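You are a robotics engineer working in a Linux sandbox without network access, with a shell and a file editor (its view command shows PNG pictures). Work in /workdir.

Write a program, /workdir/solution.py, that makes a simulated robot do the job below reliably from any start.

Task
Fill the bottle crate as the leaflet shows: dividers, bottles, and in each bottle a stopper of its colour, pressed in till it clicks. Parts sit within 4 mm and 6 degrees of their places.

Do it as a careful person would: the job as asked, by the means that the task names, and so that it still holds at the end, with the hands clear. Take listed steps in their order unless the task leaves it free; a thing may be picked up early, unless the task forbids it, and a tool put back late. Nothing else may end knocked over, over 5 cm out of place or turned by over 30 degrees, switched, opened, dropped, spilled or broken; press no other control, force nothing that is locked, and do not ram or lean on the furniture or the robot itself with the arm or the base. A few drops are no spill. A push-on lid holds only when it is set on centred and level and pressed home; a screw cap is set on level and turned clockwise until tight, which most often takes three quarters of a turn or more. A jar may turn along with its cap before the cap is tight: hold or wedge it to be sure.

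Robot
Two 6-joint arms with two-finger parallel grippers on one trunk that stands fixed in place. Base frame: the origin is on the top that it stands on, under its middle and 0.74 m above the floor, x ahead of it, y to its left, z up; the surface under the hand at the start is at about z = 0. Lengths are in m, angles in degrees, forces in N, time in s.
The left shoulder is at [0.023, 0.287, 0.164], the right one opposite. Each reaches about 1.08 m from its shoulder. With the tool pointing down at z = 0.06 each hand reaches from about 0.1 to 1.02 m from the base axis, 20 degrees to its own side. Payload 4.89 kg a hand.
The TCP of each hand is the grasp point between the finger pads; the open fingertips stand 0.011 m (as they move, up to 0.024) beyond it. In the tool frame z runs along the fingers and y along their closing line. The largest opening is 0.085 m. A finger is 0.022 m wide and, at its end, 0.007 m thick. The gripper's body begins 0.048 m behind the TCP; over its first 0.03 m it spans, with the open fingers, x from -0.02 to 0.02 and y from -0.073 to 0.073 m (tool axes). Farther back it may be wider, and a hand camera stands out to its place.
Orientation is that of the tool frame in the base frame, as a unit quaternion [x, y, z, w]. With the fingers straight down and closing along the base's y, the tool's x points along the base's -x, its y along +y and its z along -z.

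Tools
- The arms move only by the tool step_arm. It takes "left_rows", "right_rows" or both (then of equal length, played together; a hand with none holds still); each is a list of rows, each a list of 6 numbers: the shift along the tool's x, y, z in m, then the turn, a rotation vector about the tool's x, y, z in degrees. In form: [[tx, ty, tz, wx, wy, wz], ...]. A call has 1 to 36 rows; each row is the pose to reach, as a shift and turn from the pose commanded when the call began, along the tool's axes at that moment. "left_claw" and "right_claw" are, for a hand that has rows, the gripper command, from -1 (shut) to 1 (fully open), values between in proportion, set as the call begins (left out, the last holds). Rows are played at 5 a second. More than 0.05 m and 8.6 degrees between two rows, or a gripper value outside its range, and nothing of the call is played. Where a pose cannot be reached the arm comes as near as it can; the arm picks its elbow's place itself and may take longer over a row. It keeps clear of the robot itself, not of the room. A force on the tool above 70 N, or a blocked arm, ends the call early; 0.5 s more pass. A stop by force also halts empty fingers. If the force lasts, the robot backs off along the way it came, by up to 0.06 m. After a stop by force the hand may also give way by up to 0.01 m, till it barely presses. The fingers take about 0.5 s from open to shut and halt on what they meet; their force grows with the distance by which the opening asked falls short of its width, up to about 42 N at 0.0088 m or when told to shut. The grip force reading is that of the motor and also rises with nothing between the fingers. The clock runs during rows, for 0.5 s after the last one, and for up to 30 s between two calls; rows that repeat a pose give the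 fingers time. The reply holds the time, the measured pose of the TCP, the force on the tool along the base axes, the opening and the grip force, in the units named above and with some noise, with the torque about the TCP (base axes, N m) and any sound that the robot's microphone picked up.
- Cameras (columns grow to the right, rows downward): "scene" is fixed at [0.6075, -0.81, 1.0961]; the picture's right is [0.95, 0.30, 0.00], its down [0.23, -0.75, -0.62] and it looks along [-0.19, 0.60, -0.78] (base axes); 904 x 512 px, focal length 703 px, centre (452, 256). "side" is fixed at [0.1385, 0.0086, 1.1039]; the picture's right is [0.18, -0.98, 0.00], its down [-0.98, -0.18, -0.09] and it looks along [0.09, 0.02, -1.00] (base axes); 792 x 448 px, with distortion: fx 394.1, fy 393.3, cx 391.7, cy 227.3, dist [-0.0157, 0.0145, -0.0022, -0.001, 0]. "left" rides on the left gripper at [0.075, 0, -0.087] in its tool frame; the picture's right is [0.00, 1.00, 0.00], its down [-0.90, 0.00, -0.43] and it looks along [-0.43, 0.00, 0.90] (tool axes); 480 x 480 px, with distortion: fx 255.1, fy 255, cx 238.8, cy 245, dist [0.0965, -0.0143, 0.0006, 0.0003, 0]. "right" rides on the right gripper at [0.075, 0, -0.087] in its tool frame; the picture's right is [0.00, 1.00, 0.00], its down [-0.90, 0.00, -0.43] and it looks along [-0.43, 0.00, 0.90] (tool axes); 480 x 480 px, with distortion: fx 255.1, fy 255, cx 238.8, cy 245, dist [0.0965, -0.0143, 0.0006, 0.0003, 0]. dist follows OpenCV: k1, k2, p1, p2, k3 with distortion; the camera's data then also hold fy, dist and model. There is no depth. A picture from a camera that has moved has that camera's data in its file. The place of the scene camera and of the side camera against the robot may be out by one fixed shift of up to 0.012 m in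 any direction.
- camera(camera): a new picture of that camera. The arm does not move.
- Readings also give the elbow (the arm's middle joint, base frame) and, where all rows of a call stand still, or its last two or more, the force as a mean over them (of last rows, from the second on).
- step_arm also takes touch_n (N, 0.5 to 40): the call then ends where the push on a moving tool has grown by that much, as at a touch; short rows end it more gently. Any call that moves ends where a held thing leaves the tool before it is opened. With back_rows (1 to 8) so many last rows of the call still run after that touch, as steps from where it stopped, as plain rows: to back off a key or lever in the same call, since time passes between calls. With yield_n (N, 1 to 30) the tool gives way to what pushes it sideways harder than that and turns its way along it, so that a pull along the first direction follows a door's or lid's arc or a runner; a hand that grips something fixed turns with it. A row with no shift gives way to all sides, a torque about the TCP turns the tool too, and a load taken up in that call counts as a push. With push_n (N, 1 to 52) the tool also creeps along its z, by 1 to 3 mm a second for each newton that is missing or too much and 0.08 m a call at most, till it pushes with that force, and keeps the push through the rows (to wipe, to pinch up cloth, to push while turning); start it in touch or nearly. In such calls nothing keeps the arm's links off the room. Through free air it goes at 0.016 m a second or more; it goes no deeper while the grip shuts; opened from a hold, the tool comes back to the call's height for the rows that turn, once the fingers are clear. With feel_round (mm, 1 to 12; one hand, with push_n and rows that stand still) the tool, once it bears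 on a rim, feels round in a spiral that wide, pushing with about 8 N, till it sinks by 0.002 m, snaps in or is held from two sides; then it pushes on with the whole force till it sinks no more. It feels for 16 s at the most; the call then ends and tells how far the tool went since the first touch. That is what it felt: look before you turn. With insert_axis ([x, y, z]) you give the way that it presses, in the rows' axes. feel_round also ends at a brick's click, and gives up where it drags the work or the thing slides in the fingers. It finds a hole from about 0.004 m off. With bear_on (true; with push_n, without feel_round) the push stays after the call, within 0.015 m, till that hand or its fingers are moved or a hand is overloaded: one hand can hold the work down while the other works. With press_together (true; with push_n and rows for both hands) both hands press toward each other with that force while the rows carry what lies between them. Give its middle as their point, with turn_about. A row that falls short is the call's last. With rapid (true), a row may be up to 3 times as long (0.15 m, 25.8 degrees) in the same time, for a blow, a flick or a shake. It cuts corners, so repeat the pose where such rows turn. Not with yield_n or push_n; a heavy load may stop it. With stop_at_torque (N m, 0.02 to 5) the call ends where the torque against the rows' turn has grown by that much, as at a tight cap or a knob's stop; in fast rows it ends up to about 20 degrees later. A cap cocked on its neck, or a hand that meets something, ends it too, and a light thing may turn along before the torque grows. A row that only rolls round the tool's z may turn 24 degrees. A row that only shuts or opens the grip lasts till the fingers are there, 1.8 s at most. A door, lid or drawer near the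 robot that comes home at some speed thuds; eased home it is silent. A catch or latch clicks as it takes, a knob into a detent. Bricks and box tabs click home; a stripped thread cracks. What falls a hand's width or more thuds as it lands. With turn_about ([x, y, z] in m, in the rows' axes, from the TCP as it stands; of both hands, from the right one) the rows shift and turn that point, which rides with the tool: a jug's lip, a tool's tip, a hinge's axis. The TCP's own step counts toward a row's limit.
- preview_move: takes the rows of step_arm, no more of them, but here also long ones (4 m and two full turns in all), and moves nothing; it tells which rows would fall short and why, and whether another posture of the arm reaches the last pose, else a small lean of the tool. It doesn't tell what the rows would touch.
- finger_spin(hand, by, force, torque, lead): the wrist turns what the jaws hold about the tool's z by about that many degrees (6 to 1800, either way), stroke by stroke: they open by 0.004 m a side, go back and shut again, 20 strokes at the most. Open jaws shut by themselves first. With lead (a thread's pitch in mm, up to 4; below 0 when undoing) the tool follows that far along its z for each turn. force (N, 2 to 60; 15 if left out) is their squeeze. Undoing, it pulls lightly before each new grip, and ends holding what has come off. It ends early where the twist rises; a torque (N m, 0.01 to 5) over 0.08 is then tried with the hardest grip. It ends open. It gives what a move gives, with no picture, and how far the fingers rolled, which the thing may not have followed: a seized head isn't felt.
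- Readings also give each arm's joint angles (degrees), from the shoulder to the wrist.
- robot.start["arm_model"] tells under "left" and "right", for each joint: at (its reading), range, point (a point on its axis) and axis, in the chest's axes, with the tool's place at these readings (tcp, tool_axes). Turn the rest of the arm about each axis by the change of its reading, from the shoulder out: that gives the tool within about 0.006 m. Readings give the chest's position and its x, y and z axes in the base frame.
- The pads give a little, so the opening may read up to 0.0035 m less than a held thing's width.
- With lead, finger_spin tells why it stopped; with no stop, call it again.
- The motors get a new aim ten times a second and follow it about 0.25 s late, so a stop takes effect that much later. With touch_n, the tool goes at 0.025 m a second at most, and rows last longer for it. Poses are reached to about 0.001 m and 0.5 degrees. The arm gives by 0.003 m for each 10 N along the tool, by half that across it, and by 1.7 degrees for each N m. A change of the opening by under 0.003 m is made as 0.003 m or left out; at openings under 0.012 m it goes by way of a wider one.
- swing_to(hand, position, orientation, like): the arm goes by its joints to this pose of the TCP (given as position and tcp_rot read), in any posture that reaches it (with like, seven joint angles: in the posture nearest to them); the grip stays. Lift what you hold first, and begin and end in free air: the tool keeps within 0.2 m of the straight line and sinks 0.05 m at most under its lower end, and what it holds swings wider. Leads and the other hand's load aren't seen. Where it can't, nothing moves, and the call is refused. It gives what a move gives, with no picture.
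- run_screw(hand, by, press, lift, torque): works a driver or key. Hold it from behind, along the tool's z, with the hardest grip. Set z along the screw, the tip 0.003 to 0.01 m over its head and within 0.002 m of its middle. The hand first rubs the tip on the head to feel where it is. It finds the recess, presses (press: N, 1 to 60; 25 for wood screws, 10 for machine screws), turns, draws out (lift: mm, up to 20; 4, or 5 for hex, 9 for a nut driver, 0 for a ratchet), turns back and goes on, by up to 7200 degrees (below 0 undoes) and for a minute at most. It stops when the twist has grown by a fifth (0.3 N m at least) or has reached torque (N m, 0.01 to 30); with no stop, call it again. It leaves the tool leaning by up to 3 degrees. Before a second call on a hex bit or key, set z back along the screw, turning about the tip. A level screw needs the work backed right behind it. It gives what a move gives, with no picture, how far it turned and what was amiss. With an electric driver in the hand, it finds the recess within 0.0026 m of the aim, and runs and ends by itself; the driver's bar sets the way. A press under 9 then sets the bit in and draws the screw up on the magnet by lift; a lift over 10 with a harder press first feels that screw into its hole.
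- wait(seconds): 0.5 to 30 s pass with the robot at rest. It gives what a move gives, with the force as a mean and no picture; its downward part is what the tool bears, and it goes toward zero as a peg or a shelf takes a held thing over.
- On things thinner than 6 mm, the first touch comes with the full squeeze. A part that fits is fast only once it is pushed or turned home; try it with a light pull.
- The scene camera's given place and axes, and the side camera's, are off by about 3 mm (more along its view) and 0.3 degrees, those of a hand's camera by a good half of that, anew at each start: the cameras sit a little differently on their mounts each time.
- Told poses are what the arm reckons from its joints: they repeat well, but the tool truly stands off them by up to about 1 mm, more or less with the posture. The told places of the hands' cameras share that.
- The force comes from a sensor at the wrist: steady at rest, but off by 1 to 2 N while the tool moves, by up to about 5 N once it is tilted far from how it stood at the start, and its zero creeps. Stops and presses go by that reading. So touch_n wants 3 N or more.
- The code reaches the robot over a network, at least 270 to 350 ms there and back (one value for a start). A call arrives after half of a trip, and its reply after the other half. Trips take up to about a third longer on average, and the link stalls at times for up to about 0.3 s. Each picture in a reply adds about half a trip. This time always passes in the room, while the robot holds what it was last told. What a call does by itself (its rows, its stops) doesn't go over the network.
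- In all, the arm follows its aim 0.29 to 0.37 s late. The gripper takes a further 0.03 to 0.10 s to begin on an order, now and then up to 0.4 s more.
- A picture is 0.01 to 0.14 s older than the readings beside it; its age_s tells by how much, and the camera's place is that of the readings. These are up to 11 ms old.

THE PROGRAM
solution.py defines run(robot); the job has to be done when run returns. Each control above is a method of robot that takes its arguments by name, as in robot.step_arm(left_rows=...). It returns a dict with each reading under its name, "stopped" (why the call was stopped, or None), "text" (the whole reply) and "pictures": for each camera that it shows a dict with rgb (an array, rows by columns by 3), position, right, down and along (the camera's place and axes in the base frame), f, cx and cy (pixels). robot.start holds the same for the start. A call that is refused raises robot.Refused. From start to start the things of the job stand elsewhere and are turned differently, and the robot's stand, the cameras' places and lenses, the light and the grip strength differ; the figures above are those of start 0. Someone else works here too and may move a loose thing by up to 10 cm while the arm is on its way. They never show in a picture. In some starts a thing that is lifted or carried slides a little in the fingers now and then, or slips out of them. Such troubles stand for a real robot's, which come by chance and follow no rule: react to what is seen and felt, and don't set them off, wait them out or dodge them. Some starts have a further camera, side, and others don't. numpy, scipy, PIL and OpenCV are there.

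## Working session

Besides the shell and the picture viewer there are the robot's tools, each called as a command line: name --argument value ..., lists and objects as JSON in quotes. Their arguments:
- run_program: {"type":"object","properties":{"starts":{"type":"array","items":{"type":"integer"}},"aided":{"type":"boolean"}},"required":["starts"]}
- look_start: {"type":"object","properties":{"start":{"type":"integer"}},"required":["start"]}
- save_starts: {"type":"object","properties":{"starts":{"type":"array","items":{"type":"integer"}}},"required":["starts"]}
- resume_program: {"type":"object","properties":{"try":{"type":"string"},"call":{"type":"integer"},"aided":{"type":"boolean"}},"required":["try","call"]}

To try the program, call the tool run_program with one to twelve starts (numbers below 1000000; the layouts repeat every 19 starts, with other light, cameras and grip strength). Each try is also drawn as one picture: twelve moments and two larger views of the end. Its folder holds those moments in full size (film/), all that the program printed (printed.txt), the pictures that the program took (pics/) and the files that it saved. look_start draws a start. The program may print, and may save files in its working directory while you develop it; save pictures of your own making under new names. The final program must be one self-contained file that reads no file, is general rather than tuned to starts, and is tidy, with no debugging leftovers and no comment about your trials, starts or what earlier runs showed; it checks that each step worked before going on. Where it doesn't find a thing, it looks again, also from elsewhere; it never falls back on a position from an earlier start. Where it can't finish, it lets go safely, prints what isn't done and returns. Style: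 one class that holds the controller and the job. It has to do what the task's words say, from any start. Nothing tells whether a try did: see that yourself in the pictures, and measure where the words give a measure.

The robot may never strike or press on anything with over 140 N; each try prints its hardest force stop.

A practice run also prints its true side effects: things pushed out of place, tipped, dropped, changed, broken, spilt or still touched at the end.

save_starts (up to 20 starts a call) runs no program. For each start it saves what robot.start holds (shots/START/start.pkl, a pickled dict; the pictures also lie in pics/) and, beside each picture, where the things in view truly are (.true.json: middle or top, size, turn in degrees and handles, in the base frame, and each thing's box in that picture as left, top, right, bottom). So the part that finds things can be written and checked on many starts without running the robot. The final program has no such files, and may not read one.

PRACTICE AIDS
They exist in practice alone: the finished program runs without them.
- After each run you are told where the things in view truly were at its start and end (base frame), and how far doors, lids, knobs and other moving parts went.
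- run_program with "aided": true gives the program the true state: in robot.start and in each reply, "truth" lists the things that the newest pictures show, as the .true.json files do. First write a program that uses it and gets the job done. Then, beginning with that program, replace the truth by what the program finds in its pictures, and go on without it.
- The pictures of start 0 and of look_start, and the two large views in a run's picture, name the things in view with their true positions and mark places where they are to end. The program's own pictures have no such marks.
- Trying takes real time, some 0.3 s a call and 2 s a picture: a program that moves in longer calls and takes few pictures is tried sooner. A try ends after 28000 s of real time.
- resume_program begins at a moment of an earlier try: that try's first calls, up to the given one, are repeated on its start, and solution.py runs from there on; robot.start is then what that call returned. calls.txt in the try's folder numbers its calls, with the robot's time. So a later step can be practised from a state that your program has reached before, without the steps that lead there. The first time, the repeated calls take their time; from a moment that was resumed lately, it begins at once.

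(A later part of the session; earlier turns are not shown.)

```bash
cd /workdir && ls && wc -l src/*.py && cat mk && cat src/00_head.py src/10_arm.py
```

```text
__pycache__
anaprobe.py
base.py
cam.py
core.py
data.py
e1.py
e2.py
e3.py
fake.py
fk
gen.py
lay.py
layouts
log.txt
mk
mont.py
pics
runs
seg
shots
solution.py
solution_fk.py
src
start0
story
sub.py
t_abs.py
t_askew.py
t_cls.py
t_col.py
t_dbg.py
t_find.py
t_fit.py
t_ghost.py
t_leaf.py
t_load.py
t_mask.py
t_pad.py
t_pad2.py
t_path.py
t_plot.py
t_prof.py
t_rect.py
t_rel.py
t_s3.py
t_sh.py
t_side.py
t_st.py
t_tip.py
t_tr.py
t_wall.py
v
   151 src/00_head.py
   462 src/10_arm.py
    97 src/20_view.py
    37 src/25_colour.py
   298 src/30_find.py
   186 src/35_fit.py
   156 src/40_survey.py
   419 src/50_job.py
     4 src/90_run.py
    57 src/dev_collect.py
    48 src/dev_common.py
    42 src/dev_div_only.py
    18 src/dev_drop_tail.py
    15 src/dev_housing_only.py
    23 src/dev_probe.py
    32 src/dev_real_only.py
    87 src/dev_truth.py
    39 src/dev_truth_only.py
  2171 total
#!/bin/bash
# usage: ./mk [devtail [extra]]
cd /workdir
cat src/[0-8]*.py > core.py
if [ -n "$2" ]; then cat core.py src/dev_common.py src/dev_$1_only.py src/dev_$2_tail.py > solution.py
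elif [ -n "$1" ]; then cat core.py src/dev_common.py src/dev_$1_only.py > solution.py; else cat core.py src/90_run.py > solution.py; fi
python3 -m py_compile solution.py
"""Fills the liqueur crate as its leaflet shows: dividers, bottles, stoppers."""
import functools
import itertools
import re
from types import SimpleNamespace

import cv2
import numpy as np
from scipy import ndimage
from scipy.optimize import least_squares
from scipy.spatial.transform import Rotation


class CrateFiller:
    """Controller and job. Lengths are in m, angles in degrees, poses are 4 x 4 matrices.

    A step that does not work out raises RuntimeError; the job then looks again and retries.
    """

    HANDS = ("left", "right")

    # The arm's links.
    SHOULDER_HEIGHT, UPPER_ARM, FOREARM = 0.164, 0.425, 0.392
    WRIST_SIDE, WRIST_LINK, WRIST_TO_TCP = 0.134, 0.1, 0.242
    FULL_OPENING = 0.085

    # Angles of shoulder and elbow that hold the hand high over the table.
    HIGH_POSTURES = ((0, 85), (-20, 100), (-12, 70), (15, 45), (-38, 105), (-20, 50))

    # The light side face of a finger's pad in the tool frame, with the fingers fully open.
    PAD_Y, PAD_Z = (0.044, 0.0491), (-0.0268, 0.0069)

    # The parts. Round ones are given as (radius, height) from the foot up.
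    CRATE = np.array([0.204, 0.142, 0.07])
    CRATE_FLOOR, CRATE_WALL, CELL_PITCH = 0.008, 0.012, 0.062
    DIVIDER = np.array([0.127, 0.006, 0.064])
    RACK = np.array([0.1, 0.096, 0.026])
    RACK_FLOOR = 0.012
    BLOCK = np.array([0.17, 0.118, 0.02])
    LEAFLET = np.array([0.42, 0.186, 0.265])
    BOTTLE_BODY = ((0.0238, 0), (0.025, 0.003), (0.025, 0.088), (0.0244, 0.0955), (0.0222, 0.103),
                   (0.0195, 0.109), (0.0153, 0.1142))
    BOTTLE_NECK = ((0.013, 0.117), (0.0147, 0.142), (0.0142, 0.15))
    BOTTLE_MOUTH = ((0.0088, 0.15),)
    STOPPER_HEAD = ((0.015, 0.014), (0.015, 0.0278), (0.0135, 0.03))
    STOPPER_SHANK = ((0.0075, 0), (0.009, 0.002), (0.009, 0.014))
    STOPPER_LYING_TILT, STOPPER_SEAT = 62, 0.136

    # The table's brown as log(g^2 / (r b)) and log(r / b) / 2, before a camera's own cast is known.
    TABLE_TONE = (-0.14, 0.23)
    PALE = {"wood", "cream", "milk", "paper"}

    EDGE_NOISE = 1.0

    # Where a part is tried, in mm along the tool's x and y, until it finds its seat.
    ACROSS_GROOVE = ((0, 0), (0, 1.3), (0, -1.3))
    ROUND_MOUTH = ((0, 0), (2, 0), (-2, 0), (0, 2), (0, -2), (4, 0), (-4, 0))

    # The leaflet's columns from left to right, which is also the order of its steps.
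    COLUMNS = ("cream", "red", "green")

    # The sorts of parts, as kind and colour. There are two of each.
    PARTS = (("divider", None), *itertools.product(("bottle", "stopper"), COLUMNS))

    # The things on the table, from the smallest up.
    KINDS = ("stopper", "divider", "bottle", "rack", "block", "crate", "leaflet")

    def __init__(self, robot):
        self.robot = robot
        self.state = robot.start
        model = robot.start["arm_model"]
        self.foot = {h: np.array(model[h]["point"][0]) * [1, 1, 0] for h in self.HANDS}
        self.mirror = {"left": np.array([1.0, -1, 1]), "right": np.ones(3)}
        self.joint_range = {h: np.delete(model[h]["range"], 2, axis=0).T for h in self.HANDS}
        self.aim = {h: self.measured(h) for h in self.HANDS}
        self.told_mount = {h: np.linalg.solve(self.aim[h], self.lens_pose(robot.start["pictures"][h]))
                           for h in self.HANDS}
        self.mount = dict(self.told_mount)
        self.rays = {h: self.rays_of(robot.start["pictures"][h]) for h in self.HANDS}
        self.mount_trust = dict.fromkeys(self.HANDS, 0.7)
        self.held = dict.fromkeys(self.HANDS)
        self.random = np.random.default_rng(0)
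        self.things = []
        self.fallen = set()
        self.lost = None
        self.crate_frame = self.pose(yaw=-90)
        self.table_tones = {h: [] for h in self.HANDS}
        self.serial = itertools.count()
        self.clicks = 0
        self.last_pose = None
        self.failed_poses = []
        self.cells = np.stack(np.meshgrid(np.arange(0, 0.85, 0.02), np.arange(-0.8, 0.9, 0.02), [0.02],
                                          indexing="ij"), axis=-1)[:, :, 0]
        self.unseen = np.ones(self.cells.shape[:2])
        self.table_votes = np.zeros((2, *self.unseen.shape))
        self.table_edges = np.zeros((2, 2))
        self.walls = np.max([self.arm_extent(h) for h in self.HANDS], axis=0) + 0.03

    # ------------------------------------------------------------------ poses

    @staticmethod
    def pose(position=(0, 0, 0), yaw=0.0, pitch=0.0):
        """A frame turned about z by yaw, then about its own y by pitch."""
        frame = np.eye(4)
        frame[:3, :3] = Rotation.from_euler("ZY", [yaw, pitch], degrees=True).as_matrix()
        frame[:3, 3] = position
        return frame

    @classmethod
    def tool_pose(cls, position, yaw=0.0, lean=0.0):
        """The tool pointing down; with lean above 0 its fingers swing to the camera's side."""
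        return cls.pose(position, yaw, 180 + lean)

    @classmethod
    def raised(cls, frame, height):
        return cls.pose((0, 0, height)) @ frame

    @classmethod
    def backed_off(cls, frame, distance):
        return frame @ cls.pose((0, 0, -distance))

    @staticmethod
    def apply(frame, points):
        return np.asarray(points, float) @ frame[:3, :3].T + frame[:3, 3]

    @staticmethod
    def offset(start, end):
        """Shift and rotation vector that lead from one pose to another, in the first one's axes."""
        step = np.linalg.solve(start, end)
        return np.r_[step[:3, 3], Rotation.from_matrix(step[:3, :3]).as_rotvec(degrees=True)]

    @staticmethod
    def displaced(frame, offset):
        step = np.eye(4)
        step[:3, :3] = Rotation.from_rotvec(offset[3:], degrees=True).as_matrix()
        step[:3, 3] = offset[:3]
        return frame @ step

    @classmethod
    def between(cls, start, end, shares):
        offset = cls.offset(start, end)
        return np.array([cls.displaced(start, offset * share) for share in shares])

    @staticmethod
    def yaw_of(frame):
        return np.degrees(np.arctan2(-frame[0, 1], frame[1, 1]))

    @staticmethod
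    def tilt_of(frame):
        return np.degrees(np.arccos(np.clip(frame[..., 2, 2], -1, 1)))

    # ------------------------------------------------------------------ kinematics

    def joints_for(self, hand, poses):
        """Joint angles (elbow up) for a stack of tool poses; NaN where out of reach."""
        poses = np.reshape(poses, (-1, 4, 4))
        mirror = self.mirror[hand]
        tool_x, tool_z = poses[:, :3, 0] * mirror, poses[:, :3, 2] * mirror
        wrist = (poses[:, :3, 3] - self.foot[hand]) * mirror - self.WRIST_TO_TCP * tool_z
        with np.errstate(invalid="ignore"):
            pan = (np.arctan2(wrist[:, 1], wrist[:, 0])
                   - np.arcsin(self.WRIST_SIDE / np.hypot(wrist[:, 0], wrist[:, 1])))
            out = np.c_[np.cos(pan), np.sin(pan), 0 * pan]
            side = np.c_[-np.sin(pan), np.cos(pan), 0 * pan]
            link = np.cross(tool_z, side)
            link /= np.linalg.norm(link, axis=1, keepdims=True)
            end = wrist - self.WRIST_LINK * link
            far, high = np.sum(end * out, 1), end[:, 2] - self.SHOULDER_HEIGHT
            upper, fore = self.UPPER_ARM, self.FOREARM
            elbow = np.arccos((far ** 2 + high ** 2 - upper ** 2 - fore ** 2) / (2 * upper * fore))
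            lift = np.arctan2(far, high) - np.arctan2(fore * np.sin(elbow),
                                                      upper + fore * np.cos(elbow))
            bend = lift + elbow - np.arctan2(-link[:, 2], np.sum(link * out, 1))
            swing = np.arccos(np.sum(tool_z * side, 1))
            roll = np.arctan2(np.sum(tool_x * np.cross(link, tool_z), 1), -np.sum(tool_x * link, 1))
            joints = np.degrees(np.c_[pan, lift, elbow, bend, swing, roll])
            low, high = self.joint_range[hand]
            usable = np.all((joints > low + 3) & (joints < high - 3), axis=1)
            usable &= (np.abs(joints[:, 2] - 80) < 68) & (np.abs(joints[:, 4] - 90) < 68)
        joints[~usable] = np.nan
        return joints

    def skeleton(self, hand, joints):
        """Tool poses, and the links as (start, end, radius), for a stack of joint angles."""
        pan, lift, elbow, bend, swing, roll = np.radians(np.reshape(joints, (-1, 6))).T[..., None]
        mirror, up = self.mirror[hand], np.array([0, 0, 1.0])
        out = np.c_[np.cos(pan), np.sin(pan), 0 * pan] * mirror
        side = np.c_[-np.sin(pan), np.cos(pan), 0 * pan] * mirror
        foot = self.foot[hand] + 0 * out
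        shoulder = foot + self.SHOULDER_HEIGHT * up
        knee = shoulder + self.UPPER_ARM * (np.sin(lift) * out + np.cos(lift) * up)
        end = knee + self.FOREARM * (np.sin(lift + elbow) * out + np.cos(lift + elbow) * up)
        pitch = lift + elbow - bend
        link = np.cos(pitch) * out - np.sin(pitch) * up
        below = -np.sin(pitch) * out - np.cos(pitch) * up
        tool_z = np.sin(swing) * below + np.cos(swing) * side
        across = np.sin(swing) * side - np.cos(swing) * below
        tool_x = np.sin(roll) * across - np.cos(roll) * link
        corner = end + self.WRIST_SIDE * side
        wrist = corner + self.WRIST_LINK * link
        poses = np.tile(np.eye(4), (len(out), 1, 1))
        poses[:, :3] = np.stack([tool_x, np.cross(tool_z, tool_x), tool_z,
                                 wrist + self.WRIST_TO_TCP * tool_z], axis=2)
        links = [(foot + 0.03 * up, shoulder, 0.068),
                 (shoulder, shoulder + 0.156 * side, 0.07),
                 (shoulder + 0.138 * side, knee + 0.138 * side, 0.055),
                 (knee + 0.02 * side, knee + 0.15 * side, 0.064),
                 (knee + 0.007 * side, end + 0.007 * side, 0.046),
                 (end - 0.015 * side, corner, 0.047),
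                 (corner - 0.02 * link, wrist, 0.047),
                 (wrist - 0.02 * tool_z, wrist + 0.1 * tool_z, 0.045)]
        return poses, links

    def measured(self, hand):
        frame = self.pose(self.state[hand + "_position"])
        frame[:3, :3] = Rotation.from_quat(self.state[hand + "_tcp_rot"]).as_matrix()
        return frame

    def joints(self, hand):
        return np.delete(self.state[hand + "_joint angles"], 2).astype(float)

    def opening(self, hand):
        return self.state[hand + "_gripper_width"]

    @staticmethod
    def fingertip(opening):
        """How far the fingertips stand beyond the TCP at this opening."""
        return 0.024 - 0.057 * (1 - np.sqrt(1 - ((opening / 2 - 0.005) / 0.057) ** 2))

    # ------------------------------------------------------------------ clearance

    @classmethod
    def gripper_spheres(cls, opening):
        """The gripper with its camera as rows of x, y, z and radius, in the tool frame."""
        tip, half = cls.fingertip(opening), opening / 2
        spheres = [(0, 0, z, 0.04) for z in (-0.105, -0.135)]
        spheres += [(0, y, -0.071, 0.024) for y in (-0.02, 0, 0.02)]
        spheres += [(0.08, y, -0.094, 0.021) for y in (-0.012, 0.012)]
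        spheres += [(-0.044, y, z, 0.02) for y in (-0.015, 0.015) for z in (-0.087, -0.108)]
        for s in (-1, 1):
            spheres += [(x, s * (half + r), tip - z, r) for x in (-0.0075, 0, 0.0075)
                        for z, r in ((0.0035, 0.004), (0.011, 0.0048), (0.02, 0.006), (0.03, 0.007))]
            spheres += [(x, s * (half + y), tip - 0.046, 0.012)
                        for x in (-0.008, 0.008) for y in (0.008, 0.021)]
            spheres += [(0, s * (half / 2 + 0.035), tip / 2 - 0.058, 0.02),
                        (0, s * 0.053, -0.085, 0.02)]
        return np.array(spheres)

    def part_spheres(self, thing):
        """A part as spheres in its own frame."""
        if thing.kind == "bottle":
            return np.array([(0, 0, z, 0.025) for z in (0.025, 0.05, 0.07, 0.09)]
                            + [(x, y, 0.008, 0.008) for x in (-0.012, 0.012) for y in (-0.012, 0.012)]
                            + [(0, 0, 0.137, 0.016)])
        if thing.kind == "stopper":
            return np.array([(0, 0, 0.009, 0.009), (0, 0, 0.02, 0.015)])
        return np.array([(x, 0, z, 0.004) for x in np.linspace(-0.06, 0.06, 7)
                         for z in (0.004, 0.032, 0.06)])

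    def solids_of(self, thing):
        """A thing as rounded boxes: (frame, half sizes, radius)."""
        def box(size):
            return [(thing.pose @ self.pose((0, 0, size[2] / 2)), size / 2, 0)]

        def rod(low, high, radius):
            return thing.pose @ self.pose((0, 0, (low + high) / 2)), (0, 0, (high - low) / 2), radius

        if thing.kind == "bottle":
            return [rod(0.015, 0.09, 0.026), rod(0.11, 0.144, 0.016)]
        if thing.kind == "stopper":
            return [rod(0.009, 0.015, 0.009),
                    (thing.pose @ self.pose((0, 0, 0.022)), (0.005, 0.005, 0), 0.0105)]
        if thing.kind == "leaflet":
            length, depth, height = self.LEAFLET
            slope = self.pose((0, 0, height / 2), 90, -np.degrees(np.arctan2(height, depth)))
            return [(thing.pose @ slope, (np.hypot(depth, height) / 2, length / 2, 0), 0.004),
                    (thing.pose @ self.pose((0, depth / 4, 0.06)), (length / 2, depth / 4, 0.06), 0)]
        return box({"crate": self.CRATE, "divider": self.DIVIDER,
                    "rack": self.RACK, "block": self.BLOCK}[thing.kind])

    def fixed_solids(self):
        """The mast between the two arms: its foot, its plate, its leaning rod and its head."""
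        return [(self.pose((0, 0, 0.02)), (0.02, 0.02, 0.03), 0.035),
                (self.pose((-0.02, 0, 0.1)), (0.092, 0.03, 0.017), 0.003),
                (self.pose((-0.107, 0, 0.55), 0, -13.4), (0, 0, 0.47), 0.028),
                (self.pose((-0.13, 0, 0.9)), (0, 0, 0.2), 0.12)]
< truncated lines 368-423 >
        opening = self.opening(hand) if opening is None else opening
        body, tool, links = self.arm_spheres(hand, joints[usable], opening, load)
        spheres = np.concatenate([body, tool], axis=1)
        centres, radii = spheres[..., :3], spheres[..., 3]
        gaps = [np.min(self.walls - centres[..., :2] - radii[..., None], axis=(1, 2)),
                np.min(centres[..., 2] - radii, axis=1) + 0.008]
        gaps.append(np.min(self.room_at(centres, (*ignore, load and load.thing)) - radii, axis=1))
        front = np.concatenate([body[:, -8:], tool], axis=1)
        gaps += [self.gap_to_link(front, *link) - 0.02 for link in links[:3]]
        gaps += [self.gap_to_link(tool, *link) - 0.004 for link in links[4:6]]
        second = self.other(hand)
        frames, far_links = self.skeleton(second, self.joints(second) if other is True or other is None
                                          else other)
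        tcp, axis = frames[:, :3, 3], frames[:, :3, 2]
        far_links.append((tcp - 0.03 * axis, tcp - 0.09 * axis, 0.1))
        if self.held[second]:
            far_links.append((tcp, (frames @ self.held[second].grip)[:, :3, 3], 0.035))
        gaps += [self.gap_to_link(spheres, *link) - 0.012
                 for link in far_links[:1 if other is None else None]]
        result[usable] = np.min(gaps, axis=0)
        return result

    def can_swing(self, hand, pans, load=None):
        """Which of these angles the shoulder gets to without sweeping through a tall thing."""
        every = np.arange(-180, 181)
        start, end, radius = self.skeleton(hand, every[:, None] * np.eye(6)[0])[1][1]
        room = self.room_at(np.linspace(start, end, 8), [load and load.thing]).min(axis=0) - radius
        now = self.joints(hand)[0]
        blocked = every[room < min(0.006, np.interp(now, every, room) - 0.001)]
        return (pans > max(blocked[blocked < now], default=-180)) & (pans < min(blocked[blocked > now], default=180))

    def other(self, hand):
        return self.HANDS[1 - self.HANDS.index(hand)]

    # ------------------------------------------------------------------ paths

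    @staticmethod
    def joint_line(start, end, step=2.0):
        span = np.max(np.abs(end - start) * [1, 1, 1, 0.5, 0.5, 0.25])
        return np.linspace(start, end, int(span / step) + 2)

    def find_path(self, hand, start, goal, **scene):
        """Corners of a free path in joint space, or None. A bottle stays upright on it."""
        load = scene.get("load")
        ends = self.clearance(hand, [start, goal], **scene)
        if ends[1] < 0:
            return None
        needs = np.minimum(ends - 0.002, 0.02)

        def free(a, b):
            line = self.joint_line(a, b)
            poses = self.skeleton(hand, line)[0]
            if not np.allclose(self.joints_for(hand, poses[1:]), line[1:], atol=1):
                return False
            if load is not None and load.thing.kind == "bottle":
                tilts = self.tilt_of(poses @ load.grip)
                if tilts.max() > max(10, tilts[0] + 1, tilts[-1] + 1):
                    return False
            away = np.linalg.norm(poses[:, None, :3, 3] - tips, axis=2)
            wanted = np.minimum(0.02, np.min(needs + 0.1 * np.maximum(away - 0.03, 0), axis=1))
            return np.all(self.clearance(hand, line, **scene) >= wanted)

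        first, last = self.skeleton(hand, [start, goal])[0]
        tips = np.array([first[:3, 3], last[:3, 3]])
        if free(start, goal):
            return [start, goal]
        for height in np.arange(max(tips[:, 2]), 0.5, 0.035):
            a, b = self.joints_for(hand, [self.raised(p, height - p[2, 3]) for p in (first, last)])
            if not np.isnan(a + b).any() and free(a, b) and free(start, a) and free(b, goal):
                return [start, a, b, goal]
        trees = [[[start]], [[goal]]]
        for _ in range(250):
            via = self.random_posture(hand, start, goal)
            if self.clearance(hand, via, **scene)[0] < 0.02:
                continue
            joined = []
            for tree in trees:
                nearest = sorted(tree, key=lambda path: np.abs(path[-1] - via)[:3].sum())[:2]
                branch = next((path for path in [tree[0]] + nearest[:len(tree) - 1]
                               if free(path[-1], via)), None)
                if branch is not None:
                    tree.append(branch + [via])
                    joined.append(branch)
            if len(joined) == 2:
                return joined[0] + [via] + joined[1][::-1]
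        return None

    def random_posture(self, hand, start, goal):
        """A posture near one of the two given ones, or a high one between them."""
        share = np.clip(self.random.uniform(-0.5, 1.5), 0, 1)
        near = start + share * (goal - start)
        via = near + self.random.normal(size=6) * [20, 15, 20, 0, 0, 40] * self.random.uniform(0.2, 1.3)
        if self.random.uniform() < 0.4:
            via[1:3] = self.random.choice(self.HIGH_POSTURES)
        low, high = self.joint_range[hand]
        via = np.clip(via, low + 4, high - 4)
        via[3] += via[1] + via[2] - near[1] - near[2]
        return via

    # ------------------------------------------------------------------ moving

    def play(self, hand, poses, opening=None, **options):
        """Moves the tool through the poses, one a row. Returns why it stopped, or None."""
        stopped = None
        while len(poses) and not stopped:
            rows = np.array([self.offset(self.aim[hand], pose) for pose in poses[:36]])
            count = np.argmax(np.r_[np.linalg.norm(rows[:, 3:], axis=1) > 170, True])
            part, poses = poses[:count], poses[count:]
            call = {hand + "_rows": rows[:count].tolist()}
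            if opening is not None:
                call[hand + "_claw"] = float(np.clip(2 * opening / self.FULL_OPENING - 1, -1, 1))
            self.state = self.robot.step_arm(**call, **options)
            stopped = self.state["stopped"]
            self.clicks += bool(re.search(r"heard:.*(snap|click)", self.state["text"]))
            strayed = np.linalg.norm(self.offset(part[-1], self.measured(hand))[:3]) > 0.0025
            self.aim[hand] = self.measured(hand) if stopped or strayed else part[-1]
        load = self.held[hand]
        if load and self.opening(hand) < 0.6 * load.hold.width:
            load.thing.pose = self.aim[hand] @ load.grip
            self.lose(hand, load, "slipped out of the fingers")
        return stopped

    def lose(self, hand, load, how):
        """Notes that a part has fallen, and ends the present step."""
        self.held[hand], self.lost = None, (hand, load)
        self.fallen.add((load.thing.kind, load.thing.colour))
        self.forget(load.thing)
        raise RuntimeError(f"the {load.thing.kind} {how}")

    def move(self, hand, goal, stride=0.025, **options):
        """A straight move that starts and ends gently."""
        offset = self.offset(self.aim[hand], goal)
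        count = int(1.5 * max(np.linalg.norm(offset[:3]) / stride, np.linalg.norm(offset[3:]) / 8)) + 1
        t = np.arange(1, count + 1) / count
        return self.play(hand, self.between(self.aim[hand], goal, t * t * (3 - 2 * t)), **options)

    def feel(self, hand, goals, stride, touch):
        """A slow move to a pose, or through several, that ends at a touch. Returns the way left."""
        corners, poses = [self.aim[hand], *np.reshape(goals, (-1, 4, 4))], []
        for start, end in zip(corners, corners[1:]):
            count = int(np.linalg.norm(self.offset(start, end) / [1, 1, 1, 600, 600, 600]) / stride) + 1
            poses += list(self.between(start, end, np.arange(1, count + 1) / count))
        stopped = self.play(hand, poses, touch_n=touch)
        return np.linalg.norm(self.offset(self.aim[hand], corners[-1])[:3]) if stopped else 0

    def set_fingers(self, hand, opening):
        self.play(hand, [self.aim[hand]] * 3, opening)

    def accepts(self, hand, path):
        """Whether the robot's own check lets the arm go along a path."""
        line = np.concatenate([self.joint_line(a, b) for a, b in zip(path, path[1:])])
        picks = np.unique(np.linspace(0, len(line) - 1, 36).astype(int))
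        rows = np.array([self.offset(self.aim[hand], p) for p in self.skeleton(hand, line[picks])[0]])
        for before, turn in zip(rows[:, 3:], rows[1:, 3:]):
            if np.linalg.norm(turn - before) > 180:
                turn -= 360 * self.unit(turn)
        try:
            return "fall short" not in self.robot.preview_move(**{hand + "_rows": rows.tolist()})["text"]
        except self.robot.Refused:
            return False

    def follow(self, hand, path, opening=None):
        """Plays a path that is given by its corners in joint space."""
        stride = 0.03 if self.held[hand] else 0.045
        poses = []
        for start, end in zip(path, path[1:]):
            fine = self.skeleton(hand, np.linspace(start, end, 121))[0]
            shift = np.linalg.norm(np.diff(fine[:, :3, 3], axis=0), axis=1)
            turn = Rotation.from_matrix(fine[:-1, :3, :3].transpose(0, 2, 1) @ fine[1:, :3, :3])
            rows = np.r_[0, np.cumsum(np.maximum(shift / stride, np.degrees(turn.magnitude()) / 7.5))]
            if rows[-1] > 0.01:
                pace = np.r_[0.35, 0.7, np.ones(max(int(np.ceil(rows[-1] - 2.1)), 0)), 0.7, 0.35]
                shares = np.interp(np.cumsum(pace) / pace.sum(), rows / rows[-1], np.linspace(0, 1, 121))
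                poses += list(self.skeleton(hand, start + shares[:, None] * (end - start))[0])
        if not poses:
            poses = [self.aim[hand]] * (opening is not None)
        if not poses:
            return
        stopped = self.play(hand, poses, opening)
        if stopped or np.linalg.norm(self.measured(hand)[:3, 3] - poses[-1][:3, 3]) > 0.006:
            raise RuntimeError(f"the {hand} arm did not get where it was sent: {stopped}")

    def posture(self, hand):
        """The joint angles of the pose last commanded."""
        joints = self.joints_for(hand, self.aim[hand])[0]
        return self.joints(hand) if np.isnan(joints[0]) else joints

    def rest_postures(self, hand):
        """Postures with the hand high up, those nearest to the present one first."""
        now = self.posture(hand)
        postures = np.array([(pan, lift, elbow, lift + elbow, 90, np.clip(now[5], -150, 150))
                             for pan in range(-150, 121, 15)
                             for lift, elbow in self.HIGH_POSTURES])
        postures = postures[self.can_swing(hand, postures[:, 0])]
        postures = postures[self.clearance(hand, postures, other=None) > 0.015]
        return postures[np.argsort(np.abs(postures - now)[:, :3] @ [1, 0.5, 0.25])]

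    def room_for(self, hand, joints, **scene):
        """A path that takes the other arm clear of these postures, or None."""
        second = self.other(hand)
        alone = np.minimum(self.clearance(hand, joints, other=None, **scene), 0.025)

        def gaps(posture):
            return self.clearance(hand, joints, other=posture, **scene)

        now = self.posture(second)
        lack = np.max(alone - gaps(now))
        if lack > 0:
            postures = self.rest_postures(second)
            postures = postures[self.clearance(second, postures) > 0.015]
            lacks = np.array([np.max(alone - gaps(posture)) for posture in postures])
            for index in np.argsort(np.ceil(np.maximum(lacks, 0) / 0.005), kind="stable")[:4]:
                if lacks[index] < lack and gaps(postures[index]).min() > 0:
                    path = self.find_path(second, now, postures[index])
                    if path and self.accepts(second, path):
                        return path
        return [now] if gaps(now).min() > 0 else None

    def rate(self, hand, tracks, **scene):
        """The cost of each track, a row of tool poses: lower with more room, infinite if blocked."""
        count, length = tracks.shape[:2]
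        joints = self.joints_for(hand, tracks)
        joints[~self.can_swing(hand, joints[:, 0], scene.get("load"))] = np.nan
        gaps = self.clearance(hand, joints, other=None, **scene).reshape(count, length).min(axis=1)
        costs = (np.abs(joints[::length] - self.posture(hand)) @ [2, 1, 1, 1, 1, 1.5]) / 1000
        costs += 1.5 * np.clip(1 - gaps / 0.025, 0, 1) ** 2 + (180 - self.tilt_of(tracks[:, -1])) / 60
        for failed_hand, failed in self.failed_poses:
            alike = np.linalg.norm((tracks[:, 0] - failed)[:, :3] * [1, 1, 1, 10], axis=(1, 2)) < 0.5
            costs += alike * (failed_hand == hand)
        return np.where(gaps > 0.003, costs, np.inf)

    @staticmethod
    def option(hand, track, cost, opening=None, ignore=(), onward=None, **more):
        """Something that a hand could go and do.

        track: the tool poses that it takes. opening: that of the fingers, if it is to change.
        ignore: the things that it may touch there. onward: the pose to which it goes afterwards.
        """
        return SimpleNamespace(hand=hand, track=track, cost=cost, opening=opening, ignore=ignore,
                               onward=track[0] if onward is None else onward, **more)

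    def go_to_best(self, options):
        """Takes a hand to the start of the cheapest option's track that has a free path.

        The other arm makes room if it has to. Returns that option, or None.
        """
        effort = dict.fromkeys(self.HANDS, 0)
        for option in sorted(options, key=lambda o: o.cost):
            hand, opening, ignore = option.hand, option.opening, option.ignore
            if np.isinf(option.cost) or effort[hand] >= 48:
                continue
            start, track = self.posture(hand), self.joints_for(hand, option.track)
            scene = dict(opening=opening, load=self.held[hand])
            least_room = self.room_for(hand, np.r_[[start], track], ignore=ignore, **scene)
            alone = least_room and self.find_path(hand, start, track[0], other=None, **scene)
            effort[hand] += 8 if least_room else 1
            if not alone:
                continue
            way = np.concatenate([*(self.joint_line(a, b, 8) for a, b in zip(alone, alone[1:])), track])
            onward = self.joints_for(hand, option.onward)[0]
            for needed in (np.r_[way, self.joint_line(track[0], onward, 8)], way, None):
                room = least_room if needed is None else self.room_for(hand, needed, ignore=ignore, **scene)
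                path = room and self.find_path(hand, start, track[0], other=room[-1], **scene)
                if path:
                    self.follow(self.other(hand), room)
                    if not self.accepts(hand, [*path, track[-1]]):
                        break
                    self.last_pose = hand, option.track[0]
                    self.follow(hand, path, opening)
                    return option
        return None
```

```bash
cd /workdir && cat src/50_job.py | head -520
```

```text
    # ------------------------------------------------------------------ handling parts

    @classmethod
    @functools.cache
    def holds_of(cls, kind):
        """The ways to hold a part, each with the tool's pose in the part's frame.

        hover: the distance from which the hand looks first. direct: whether it suits the part's seat.
        """
        def holds(width, site, past, hover, leans, direct):
            return [SimpleNamespace(
                width=width, opening=width + 0.016, hover=hover, direct=direct and abs(lean) <= 45,
                tool=cls.backed_off(site @ cls.tool_pose((0, 0, 0), 0, lean), cls.fingertip(width) - past),
                cost=1.2 * (kind == "divider" and lean != 15)) for lean in leans]

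        if kind == "divider":
            faces = cls.pose((-0.025, 0, 0.048))
            edges = cls.pose((-0.045, 0, 0.032), 0, -90) @ cls.pose(yaw=90)
            return (holds(0.006, faces, 0.006, 0.07, (15, 0, 30, -15, -30), True)
                    + holds(0.064, edges, 0.004, 0.07, (-75, -45, 0, 45, 75), False))
        if kind == "bottle":
            neck, body = cls.pose((0, 0, 0.145)), cls.pose((0, 0, 0.06))
            return (holds(0.03, neck, 0.02, 0.065, range(-45, 46, 15), True)
                    + holds(0.05, body, 0.012, 0.07, (-75, -60, 60, 75), False))
        return holds(0.03, cls.pose((0, 0, 0.022)), 0.006, 0.055, range(-165, 181, 15), True)

    @classmethod
    @functools.cache
    def turns_of(cls, kind, step=15):
        """The turns about its own axis that leave a part as it is."""
        return np.array([cls.pose(yaw=yaw) for yaw in range(0, 360, 180 if kind == "divider" else step)])

    def workable(self, poses):
        """Which tool poses do not point up and are among those that close along the most level line."""
        slant = np.abs(poses[:, 2, 1])
        return (self.tilt_of(poses) > 100) & (slant < slant.min() + 0.12)

    def placings(self, hand, load, targets):
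        """The ways to bring a load down on one of the targets, as options."""
        options, turns = [], self.turns_of(load.thing.kind)
        for target in targets:
            poses = target.pose @ turns @ np.linalg.inv(load.grip)
            usable = self.workable(poses)
            if not usable.any():
                continue
            heights = np.linspace(target.hover, 0, 4)
            tracks = np.array([[self.raised(pose, height) for height in heights] for pose in poses[usable]])
            if load.thing.kind == "divider":
                for track in tracks:
                    track[0, :3, 3] += self.apply(self.pose(yaw=self.yaw_of(track[0])), (0.012, -0.015, 0))
            costs = self.rate(hand, tracks, opening=load.hold.opening, load=load, ignore=target.around)
            options += [self.option(hand, track, cost + target.cost, ignore=target.around, target=target, turn=turn)
                        for track, cost, turn in zip(tracks, costs, turns[usable])]
        return options

    def grasps(self, part, targets, direct=False):
        """The ways to take a part that also let it be brought to one of the targets, as options."""
        options, ignore = [], [part, *self.things_under(part)]
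        for hand, hold in itertools.product(self.HANDS, self.holds_of(part.kind)):
            poses = part.pose @ self.turns_of(part.kind) @ hold.tool
            poses = poses[self.workable(poses)]
            if direct and not hold.direct or not len(poses):
                continue
            tracks = np.array([self.grasp_track(part, hold, pose) for pose in poses])
            costs = self.rate(hand, tracks, opening=hold.opening, ignore=ignore) + hold.cost
            rise = tracks[:, -1, 2, 3] - poses[:, 2, 3]
            costs += np.where(rise < 0.007, 150 * rise, np.inf)
            if np.isinf(costs).all():
                continue
            load = SimpleNamespace(thing=part, hold=hold, grip=np.linalg.inv(hold.tool))
            for placing in sorted(self.placings(hand, load, targets), key=lambda o: o.cost)[:1]:
                options += [self.option(hand, track, cost, hold.opening, ignore, placing.track[0],
                                        part=part, hold=hold)
                            for track, cost in zip(tracks, costs + placing.cost) if np.isfinite(cost)]
        return options

    def bottom_of(self, part):
        return np.concatenate(self.shapes_of([part]))[:, 2].min()

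    def things_under(self, part):
        """The wooden things whose tops are no higher than the part's lowest point."""
        return [thing for thing in self.things if thing.kind in ("rack", "block", "crate")
                and getattr(self, thing.kind.upper())[2] < self.bottom_of(part) + 0.005]

    def grasp_track(self, part, hold, grasp):
        """Hover, half way, lifted and grasp. The grasp is raised until the fingers clear the ground."""
        spheres = self.gripper_spheres(hold.width)
        lowest = np.min(self.apply(grasp, spheres[:, :3])[:, 2] - spheres[:, 3])
        grasp = self.raised(grasp, max(self.bottom_of(part) + 0.0015 - lowest, 0))
        return np.array([self.backed_off(grasp, hold.hover), self.backed_off(grasp, hold.hover / 2),
                         self.raised(grasp, 0.025), grasp])

    def allowing_for_lag(self, hand, goal):
        """The pose to command so that the tool, which stands a little off its aim, gets to a goal."""
        return self.pose((self.aim[hand] - self.measured(hand))[:3, 3] * (1, 1, 0)) @ goal

    def pick(self, option, spots):
        """Looks at the part that the hand has come to, takes it and lifts it. Does nothing if the
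        part rests otherwise than the grasp was planned for.

        spots: where it is to be set down, if it is not to go to its seat.
        """
        hand, part, hold = option.hand, option.part, option.hold
        if not self.measure(part, self.look(hand)):
            self.doubt(part)
        poses = part.pose @ self.turns_of(part.kind, 1) @ hold.tool
        track = self.grasp_track(part, hold, poses[np.argmin(np.abs(poses - option.track[-1]).sum(axis=(1, 2)))])
        gaps = self.clearance(hand, self.joints_for(hand, track), hold.opening, ignore=option.ignore, other=None)
        shift = self.offset(option.track[-1], track[-1])
        if np.linalg.norm(shift[:3]) > 0.012 or np.linalg.norm(shift[3:]) > 15 or gaps.min() < 0.002:
            return
        self.move(hand, self.backed_off(track[-1], hold.hover * 0.7))
        if self.feel(hand, self.allowing_for_lag(hand, track[-1]), 0.005, 5) > 0.003:
            raise RuntimeError(f"the fingers met something on their way to the {part.kind}")
        self.set_fingers(hand, 0)
        if abs(self.opening(hand) - hold.width) > 0.0035:
            raise RuntimeError(f"the fingers did not close on the {part.kind}")
        self.held[hand] = SimpleNamespace(thing=part, hold=hold, grip=np.linalg.solve(track[-1], part.pose),
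                                          spots=spots, tries=0 if spots else 3, place=None)
        lift = max(self.ground_under(self.middle_of(part)) - self.bottom_of(part), 0) + 0.02
        part.clues, part.packed, part.askew = [], False, False
        self.move(hand, self.raised(self.aim[hand], lift), stride=0.015)

    def doubt(self, thing):
        """A thing did not show in a close view: the second time, it is taken off the map."""
        thing.misses += 1
        if thing.misses > 1 and not thing.packed:
            self.forget(thing)
        raise RuntimeError(f"the {thing.kind} does not show where it should be")

    def release(self, hand, pose):
        """Lets go of a part that has come to rest at a pose, draws back and looks that it stays."""
        load, self.held[hand] = self.held[hand], None
        load.thing.pose = pose
        self.set_fingers(hand, load.hold.opening)
        self.move(hand, self.backed_off(self.aim[hand], load.hold.hover))
        if not self.measure(load.thing, self.look(hand)) and not load.thing.packed:
            self.lose(hand, load, "did not stay as it was set down")

    def stands_of(self, kind):
        """The poses in which a part is set down, the most useful one first."""
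        on_end = self.pose((0, 0, self.DIVIDER[0] / 2), 0, 90) @ self.pose((0, 0, -self.DIVIDER[2] / 2))
        return [on_end, self.pose()] if kind == "divider" else self.resting_poses(kind)[:3]

    def spots_near(self, part, rest):
        """Free places on the table on which a part can be left in a resting pose, as targets."""
        room = self.room_at(self.cells, [part])
        from_feet = np.min([np.linalg.norm(self.cells - foot, axis=-1) for foot in self.foot.values()], axis=0)
        worth = (np.minimum(room, 0.14) + np.minimum(from_feet, 0.3) - self.unseen / 5
                 - 0.2 * np.linalg.norm((self.cells - part.pose[:3, 3])[..., :2], axis=-1))
        low, high = self.table_edges
        inner = np.all((self.cells[..., :2] > low + 0.1) & (self.cells[..., :2] < high - 0.15), axis=-1)
        worth[(room < 0.05) | ~inner] = -np.inf
        targets = []
        for rank in range(5):
            cell = self.cells[np.unravel_index(np.argmax(worth), worth.shape)]
            worth[np.linalg.norm(self.cells - cell, axis=-1) < 0.11] = -np.inf
            round_about = part.kind != "divider" and abs(rest[2, 2]) > 0.99
            targets += [SimpleNamespace(pose=self.pose((*cell[:2], 0), yaw) @ rest, hover=0.04, around=[],
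                                        cost=0.2 * rank) for yaw in range(0, 360, 360 if round_about else 45)]
        return targets

    def put_down(self, hand):
        """Sets the held part down where it is meant to go, or else in any way that it can."""
        load = self.held[hand]
        others = (self.spots_near(load.thing, rest) for rest in self.stands_of(load.thing.kind))
        option = next(filter(None, (self.go_to_best(self.placings(hand, load, spots))
                                    for spots in itertools.chain([load.spots], others))), None)
        if option is None:
            raise RuntimeError(f"there is no way to put the {load.thing.kind} down")
        self.measure_load(hand, self.look(hand))
        place = option.target.pose @ option.turn
        goal = place @ np.linalg.inv(load.grip)
        self.move(hand, self.raised(goal, 0.02))
        self.feel(hand, self.raised(goal, -0.006), 0.002, 4)
        self.release(hand, place)

    # ------------------------------------------------------------------ the job

    def seats(self):
        """The leaflet's steps. The crate's x runs from left to right, as the robot sees it.

        entry: how deep the part goes into its seat.
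        """
        pitch, floor = self.CELL_PITCH, self.CRATE_FLOOR
        seats = [SimpleNamespace(kind="divider", colour=None, pose=self.pose((x, 0, floor), 90), entry=0.062)
                 for x in (-pitch / 2, pitch / 2)]
        for kind, height, entry in (("bottle", floor, 0.064), ("stopper", floor + self.STOPPER_SEAT, 0.014)):
            seats += [SimpleNamespace(kind=kind, colour=colour, entry=entry,
                                      pose=self.pose((column * pitch, y, height)))
                      for column, colour in enumerate(self.COLUMNS, -1) for y in (pitch / 2, -pitch / 2)]
        return seats

    def crate(self):
        return max(self.need("crate"), key=lambda thing: thing.quality)

    def occupant(self, seat, kind=None):
        """The part that sits in a seat, or the one of another kind in the same cell."""
        place = self.crate().pose @ seat.pose
        for thing in self.known(kind or seat.kind, seat.colour):
            if thing.packed and np.linalg.norm(self.offset(place, thing.pose)[:2]) < 0.02:
                return thing
        return None

    def target_for(self, seat):
        """Where a seat is now; base is the thing that takes the part."""
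        crate = self.crate()
        if seat.kind == "stopper":
            bottle = self.occupant(seat, "bottle")
            if bottle is None:
                raise RuntimeError("the stopper's bottle is not in its cell")
            return SimpleNamespace(pose=bottle.pose @ self.pose((0, 0, self.STOPPER_SEAT)), base=bottle,
                                   hover=seat.entry + 0.05, around=[bottle], cost=0)
        dividers = [thing for thing in self.known("divider") if thing.packed]
        return SimpleNamespace(pose=crate.pose @ seat.pose, base=crate, hover=seat.entry + 0.03,
                               around=[crate, *dividers], cost=0)

    def fetch(self, seat):
        """Picks up a part for a seat, or else something that has to be set down anew first."""
        parts = self.need(seat.kind, seat.colour, lambda thing: not thing.packed)
        for options, spots in self.plans(parts, self.target_for(seat)):
            option = self.go_to_best(options)
            if option:
                return self.pick(option, spots)
        for part in parts:
            self.forget(part)
        raise RuntimeError(f"no {seat.kind} can be reached")

    def plans(self, parts, target):
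        """Grasps to try, each with the spots where the thing is then set down, if it is."""
        direct = [self.grasps(part, [target], direct=True) for part in parts]
        for options in sorted(filter(None, direct), key=lambda options: min(o.cost for o in options)):
            yield options, []
        for thing, rest, handy in self.detours(parts):
            spots = self.spots_near(thing, rest)
            if self.grasps(thing, spots):
                spots = [spot for spot in spots if not handy or self.suits(thing, spot, target)]
                yield self.grasps(thing, spots), spots

    def suits(self, part, spot, target):
        """Whether a part could be taken straight to its target from a spot."""
        now, part.pose = part.pose, spot.pose
        options = self.grasps(part, [target], direct=True)
        part.pose = now
        return bool(options)

    def detours(self, parts):
        """Things to set down elsewhere, each with its new pose and whether that has to be handy for
        the seat: a part that has to be turned upright, or a bottle that stands in the way."""
        rests = self.stands_of(parts[0].kind)
        upset = [part for part in parts if self.tilt_of(part.pose) > 30]
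        yield from ((part, rest, True) for rest in rests for part in upset)
        centres = np.array([*self.foot.values(), *(part.pose[:3, 3] for part in parts)])
        distances = {t.serial: np.linalg.norm(centres - t.pose[:3, 3], axis=1).min() for t in self.things}
        for bottle in sorted(self.known("bottle"), key=lambda t: distances[t.serial]):
            if not bottle.packed and bottle not in parts and distances[bottle.serial] < 0.15:
                yield bottle, self.pose(), False
        yield from ((part, rest, True) for rest in rests for part in parts if part not in upset)
        yield from ((part, rest, False) for rest in rests for part in upset)

    def way_in(self, load, goal, entry):
        """The tool's poses from just above a seat into its mouth.

        A divider goes in corner first and bears on that groove's end, so that the other corner fits.
        """
        if load.thing.kind != "divider":
            return [self.raised(goal, entry + height) for height in (0.006, -0.008)]
        side = np.sign(np.linalg.inv(load.grip)[0, 3])
        corner = load.grip @ self.pose((side * self.DIVIDER[0] / 2, 0, 0.005))
        return [self.raised(goal, entry + height) @ corner @ self.pose((side * push, 0, 0), 0, side * tilt)
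                @ np.linalg.inv(corner)
                for height, push, tilt in ((0.006, -0.002, 6), (-0.005, -0.002, 6), (-0.005, 0.001, 6),
                                           (-0.005, 0.001, 0), (-0.011, 0.0007, 0))]

    def lower_into(self, hand, goal, entry):
        """Lowers the held part by touch; where it lands on the rim, it tries beside that spot.

        Returns how far above its seat the part has stopped.
        """
        load = self.held[hand]
        self.move(hand, self.raised(self.way_in(load, goal, entry)[0], 0.002), stride=0.015)
        goal = self.allowing_for_lag(hand, goal)
        level = self.pose(yaw=self.yaw_of(goal))[:3, :3]
        snug = load.thing.kind == "divider"
        for x, y in self.ACROSS_GROOVE if snug else self.ROUND_MOUTH:
            beside = self.pose(level @ (x, y, 0) / 1000) @ goal
            start, *way = self.way_in(load, beside, entry)
            if x or y:
                self.move(hand, start)
            if self.feel(hand, way, 0.001, 4) < 0.002:
                break
        else:
            return entry
        end = self.raised(way[-1], beside[2, 3] - way[-1][2, 3])
        for height, stride, touch in ((0.005, 0.003, 20 if snug else 5), (-0.005, 0.001, 5)):
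            short = height + self.feel(hand, self.raised(end, height), stride, touch)
            if short > height + 0.001:
                break
        return short

    def insert(self, hand, seat):
        """Brings the held part over its seat, lines it up by sight and lowers it in."""
        load, target = self.held[hand], self.target_for(seat)
        load.tries -= 1
        load.place = None
        option = self.go_to_best(self.placings(hand, load, [target]))
        if option is None:
            raise RuntimeError(f"no free way to the {seat.kind}'s seat")
        view = self.look(hand)
        if not self.measure(target.base, view):
            self.doubt(target.base)
        self.measure_load(hand, view)
        place = self.target_for(seat).pose @ option.turn
        goal = place @ np.linalg.inv(load.grip)
        if np.linalg.norm(self.offset(option.track[-1], goal)[:3]) > 0.012:
            load.tries += 1
            return
        load.place, clicks = place, self.clicks
        short = self.lower_into(hand, goal, seat.entry)
        if short > 0.006:
            raise RuntimeError(f"the {seat.kind} stopped {short * 1000:.0f} mm above its seat")
        load.thing.packed, load.thing.clicked = True, self.clicks > clicks
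        self.release(hand, place)

    def press_home(self, stopper):
        """Presses a stopper with the shut fingertips, harder and harder until it clicks."""
        above = (*stopper.pose[:2, 3], self.CRATE_FLOOR + self.STOPPER_SEAT + 0.03 + self.fingertip(0))
        tracks = np.array([[self.raised(self.tool_pose(above, yaw), height) for height in (0.02, 0)]
                           for yaw in range(0, 360, 15)])
        options = [self.option(hand, track, cost, 0, [stopper]) for hand in self.HANDS
                   for track, cost in zip(tracks, self.rate(hand, tracks, opening=0.02, ignore=[stopper]))]
        option = self.go_to_best(options)
        if option is None:
            raise RuntimeError("no free way to press the stopper")
        hand, clicks = option.hand, self.clicks
        if self.feel(hand, self.raised(option.track[-1], -0.008), 0.003, 4) < 0.002:
            self.forget(stopper)
            raise RuntimeError("there is no stopper in the bottle")
        for force in (12, 22, 32, 42, 52):
            if self.clicks == clicks:
                self.play(hand, [self.aim[hand]] * 8, push_n=force)
        self.move(hand, self.raised(option.track[-1], 0.04))
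        stopper.clicked = self.clicks > clicks
        if not stopper.clicked:
            raise RuntimeError("the stopper did not click")

    def recover(self):
        """After trouble: empty fingers open, a hand that is down among things rises, and what has
        fallen is looked for."""
        if self.last_pose is not None:
            hand, start = self.last_pose
            self.failed_poses.append(self.last_pose)
            self.last_pose = None
            if not self.held[hand] and self.opening(hand) < 0.07:
                self.set_fingers(hand, self.opening(hand) + 0.014)
            if np.linalg.norm(self.offset(self.aim[hand], start)[:3]) < 0.12:
                self.move(hand, self.raised(self.aim[hand], max(start[2, 3] - self.aim[hand][2, 3], 0)))
        if self.lost:
            (hand, load), self.lost = self.lost, None
            self.robot.wait(seconds=2)
            if load.place is not None:
                load.thing.pose, load.thing.packed = load.place, True
                self.things.append(load.thing)
                if not self.measure(load.thing, self.look(hand)):
                    self.forget(load.thing)
            self.explore(self.all_found)

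    def advance(self, seat):
        """Takes the next action toward filling a seat. Returns whether it is filled."""
        hand = next((hand for hand in self.HANDS if self.held[hand]), None)
        part = None if hand else self.occupant(seat)
        if hand and self.held[hand].tries:
            self.insert(hand, seat)
        elif hand:
            self.put_down(hand)
        elif part is None:
            self.fetch(seat)
        elif seat.kind == "stopper" and not part.clicked:
            self.press_home(part)
        else:
            return True
        return False

    def complete(self, seat):
        """Works on one step until it is done. Returns whether it is."""
        self.failed_poses, troubled, troubles = [], False, 0
        for _ in range(40):
            try:
                if troubled:
                    self.recover()
                troubled = False
                if self.advance(seat):
                    return True
            except (RuntimeError, self.robot.Refused) as trouble:
                troubled, troubles = True, troubles + 1
                print(f"Trying again: {trouble}.")
                if troubles > 12:
                    break
        return False

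    def withdraw(self):
        """Sets down what is still held and takes both hands up, clear of everything."""
        for hand in self.HANDS:
            try:
                self.recover()
                if self.held[hand]:
                    self.put_down(hand)
                poses = self.skeleton(hand, self.rest_postures(hand)[:6])[0]
                self.go_to_best([self.option(hand, pose[None], rank) for rank, pose in enumerate(poses)])
            except (RuntimeError, self.robot.Refused) as trouble:
                print(f"The {hand} hand could not be withdrawn: {trouble}.")

    def run(self):
        self.survey()
        left = list(itertools.dropwhile(self.complete, self.seats()))
        self.withdraw()
        names = [" ".join(filter(None, (seat.colour, seat.kind))) for seat in left]
        print("Not done: " + ", ".join(names) + "." if left else "The crate is filled.")
```

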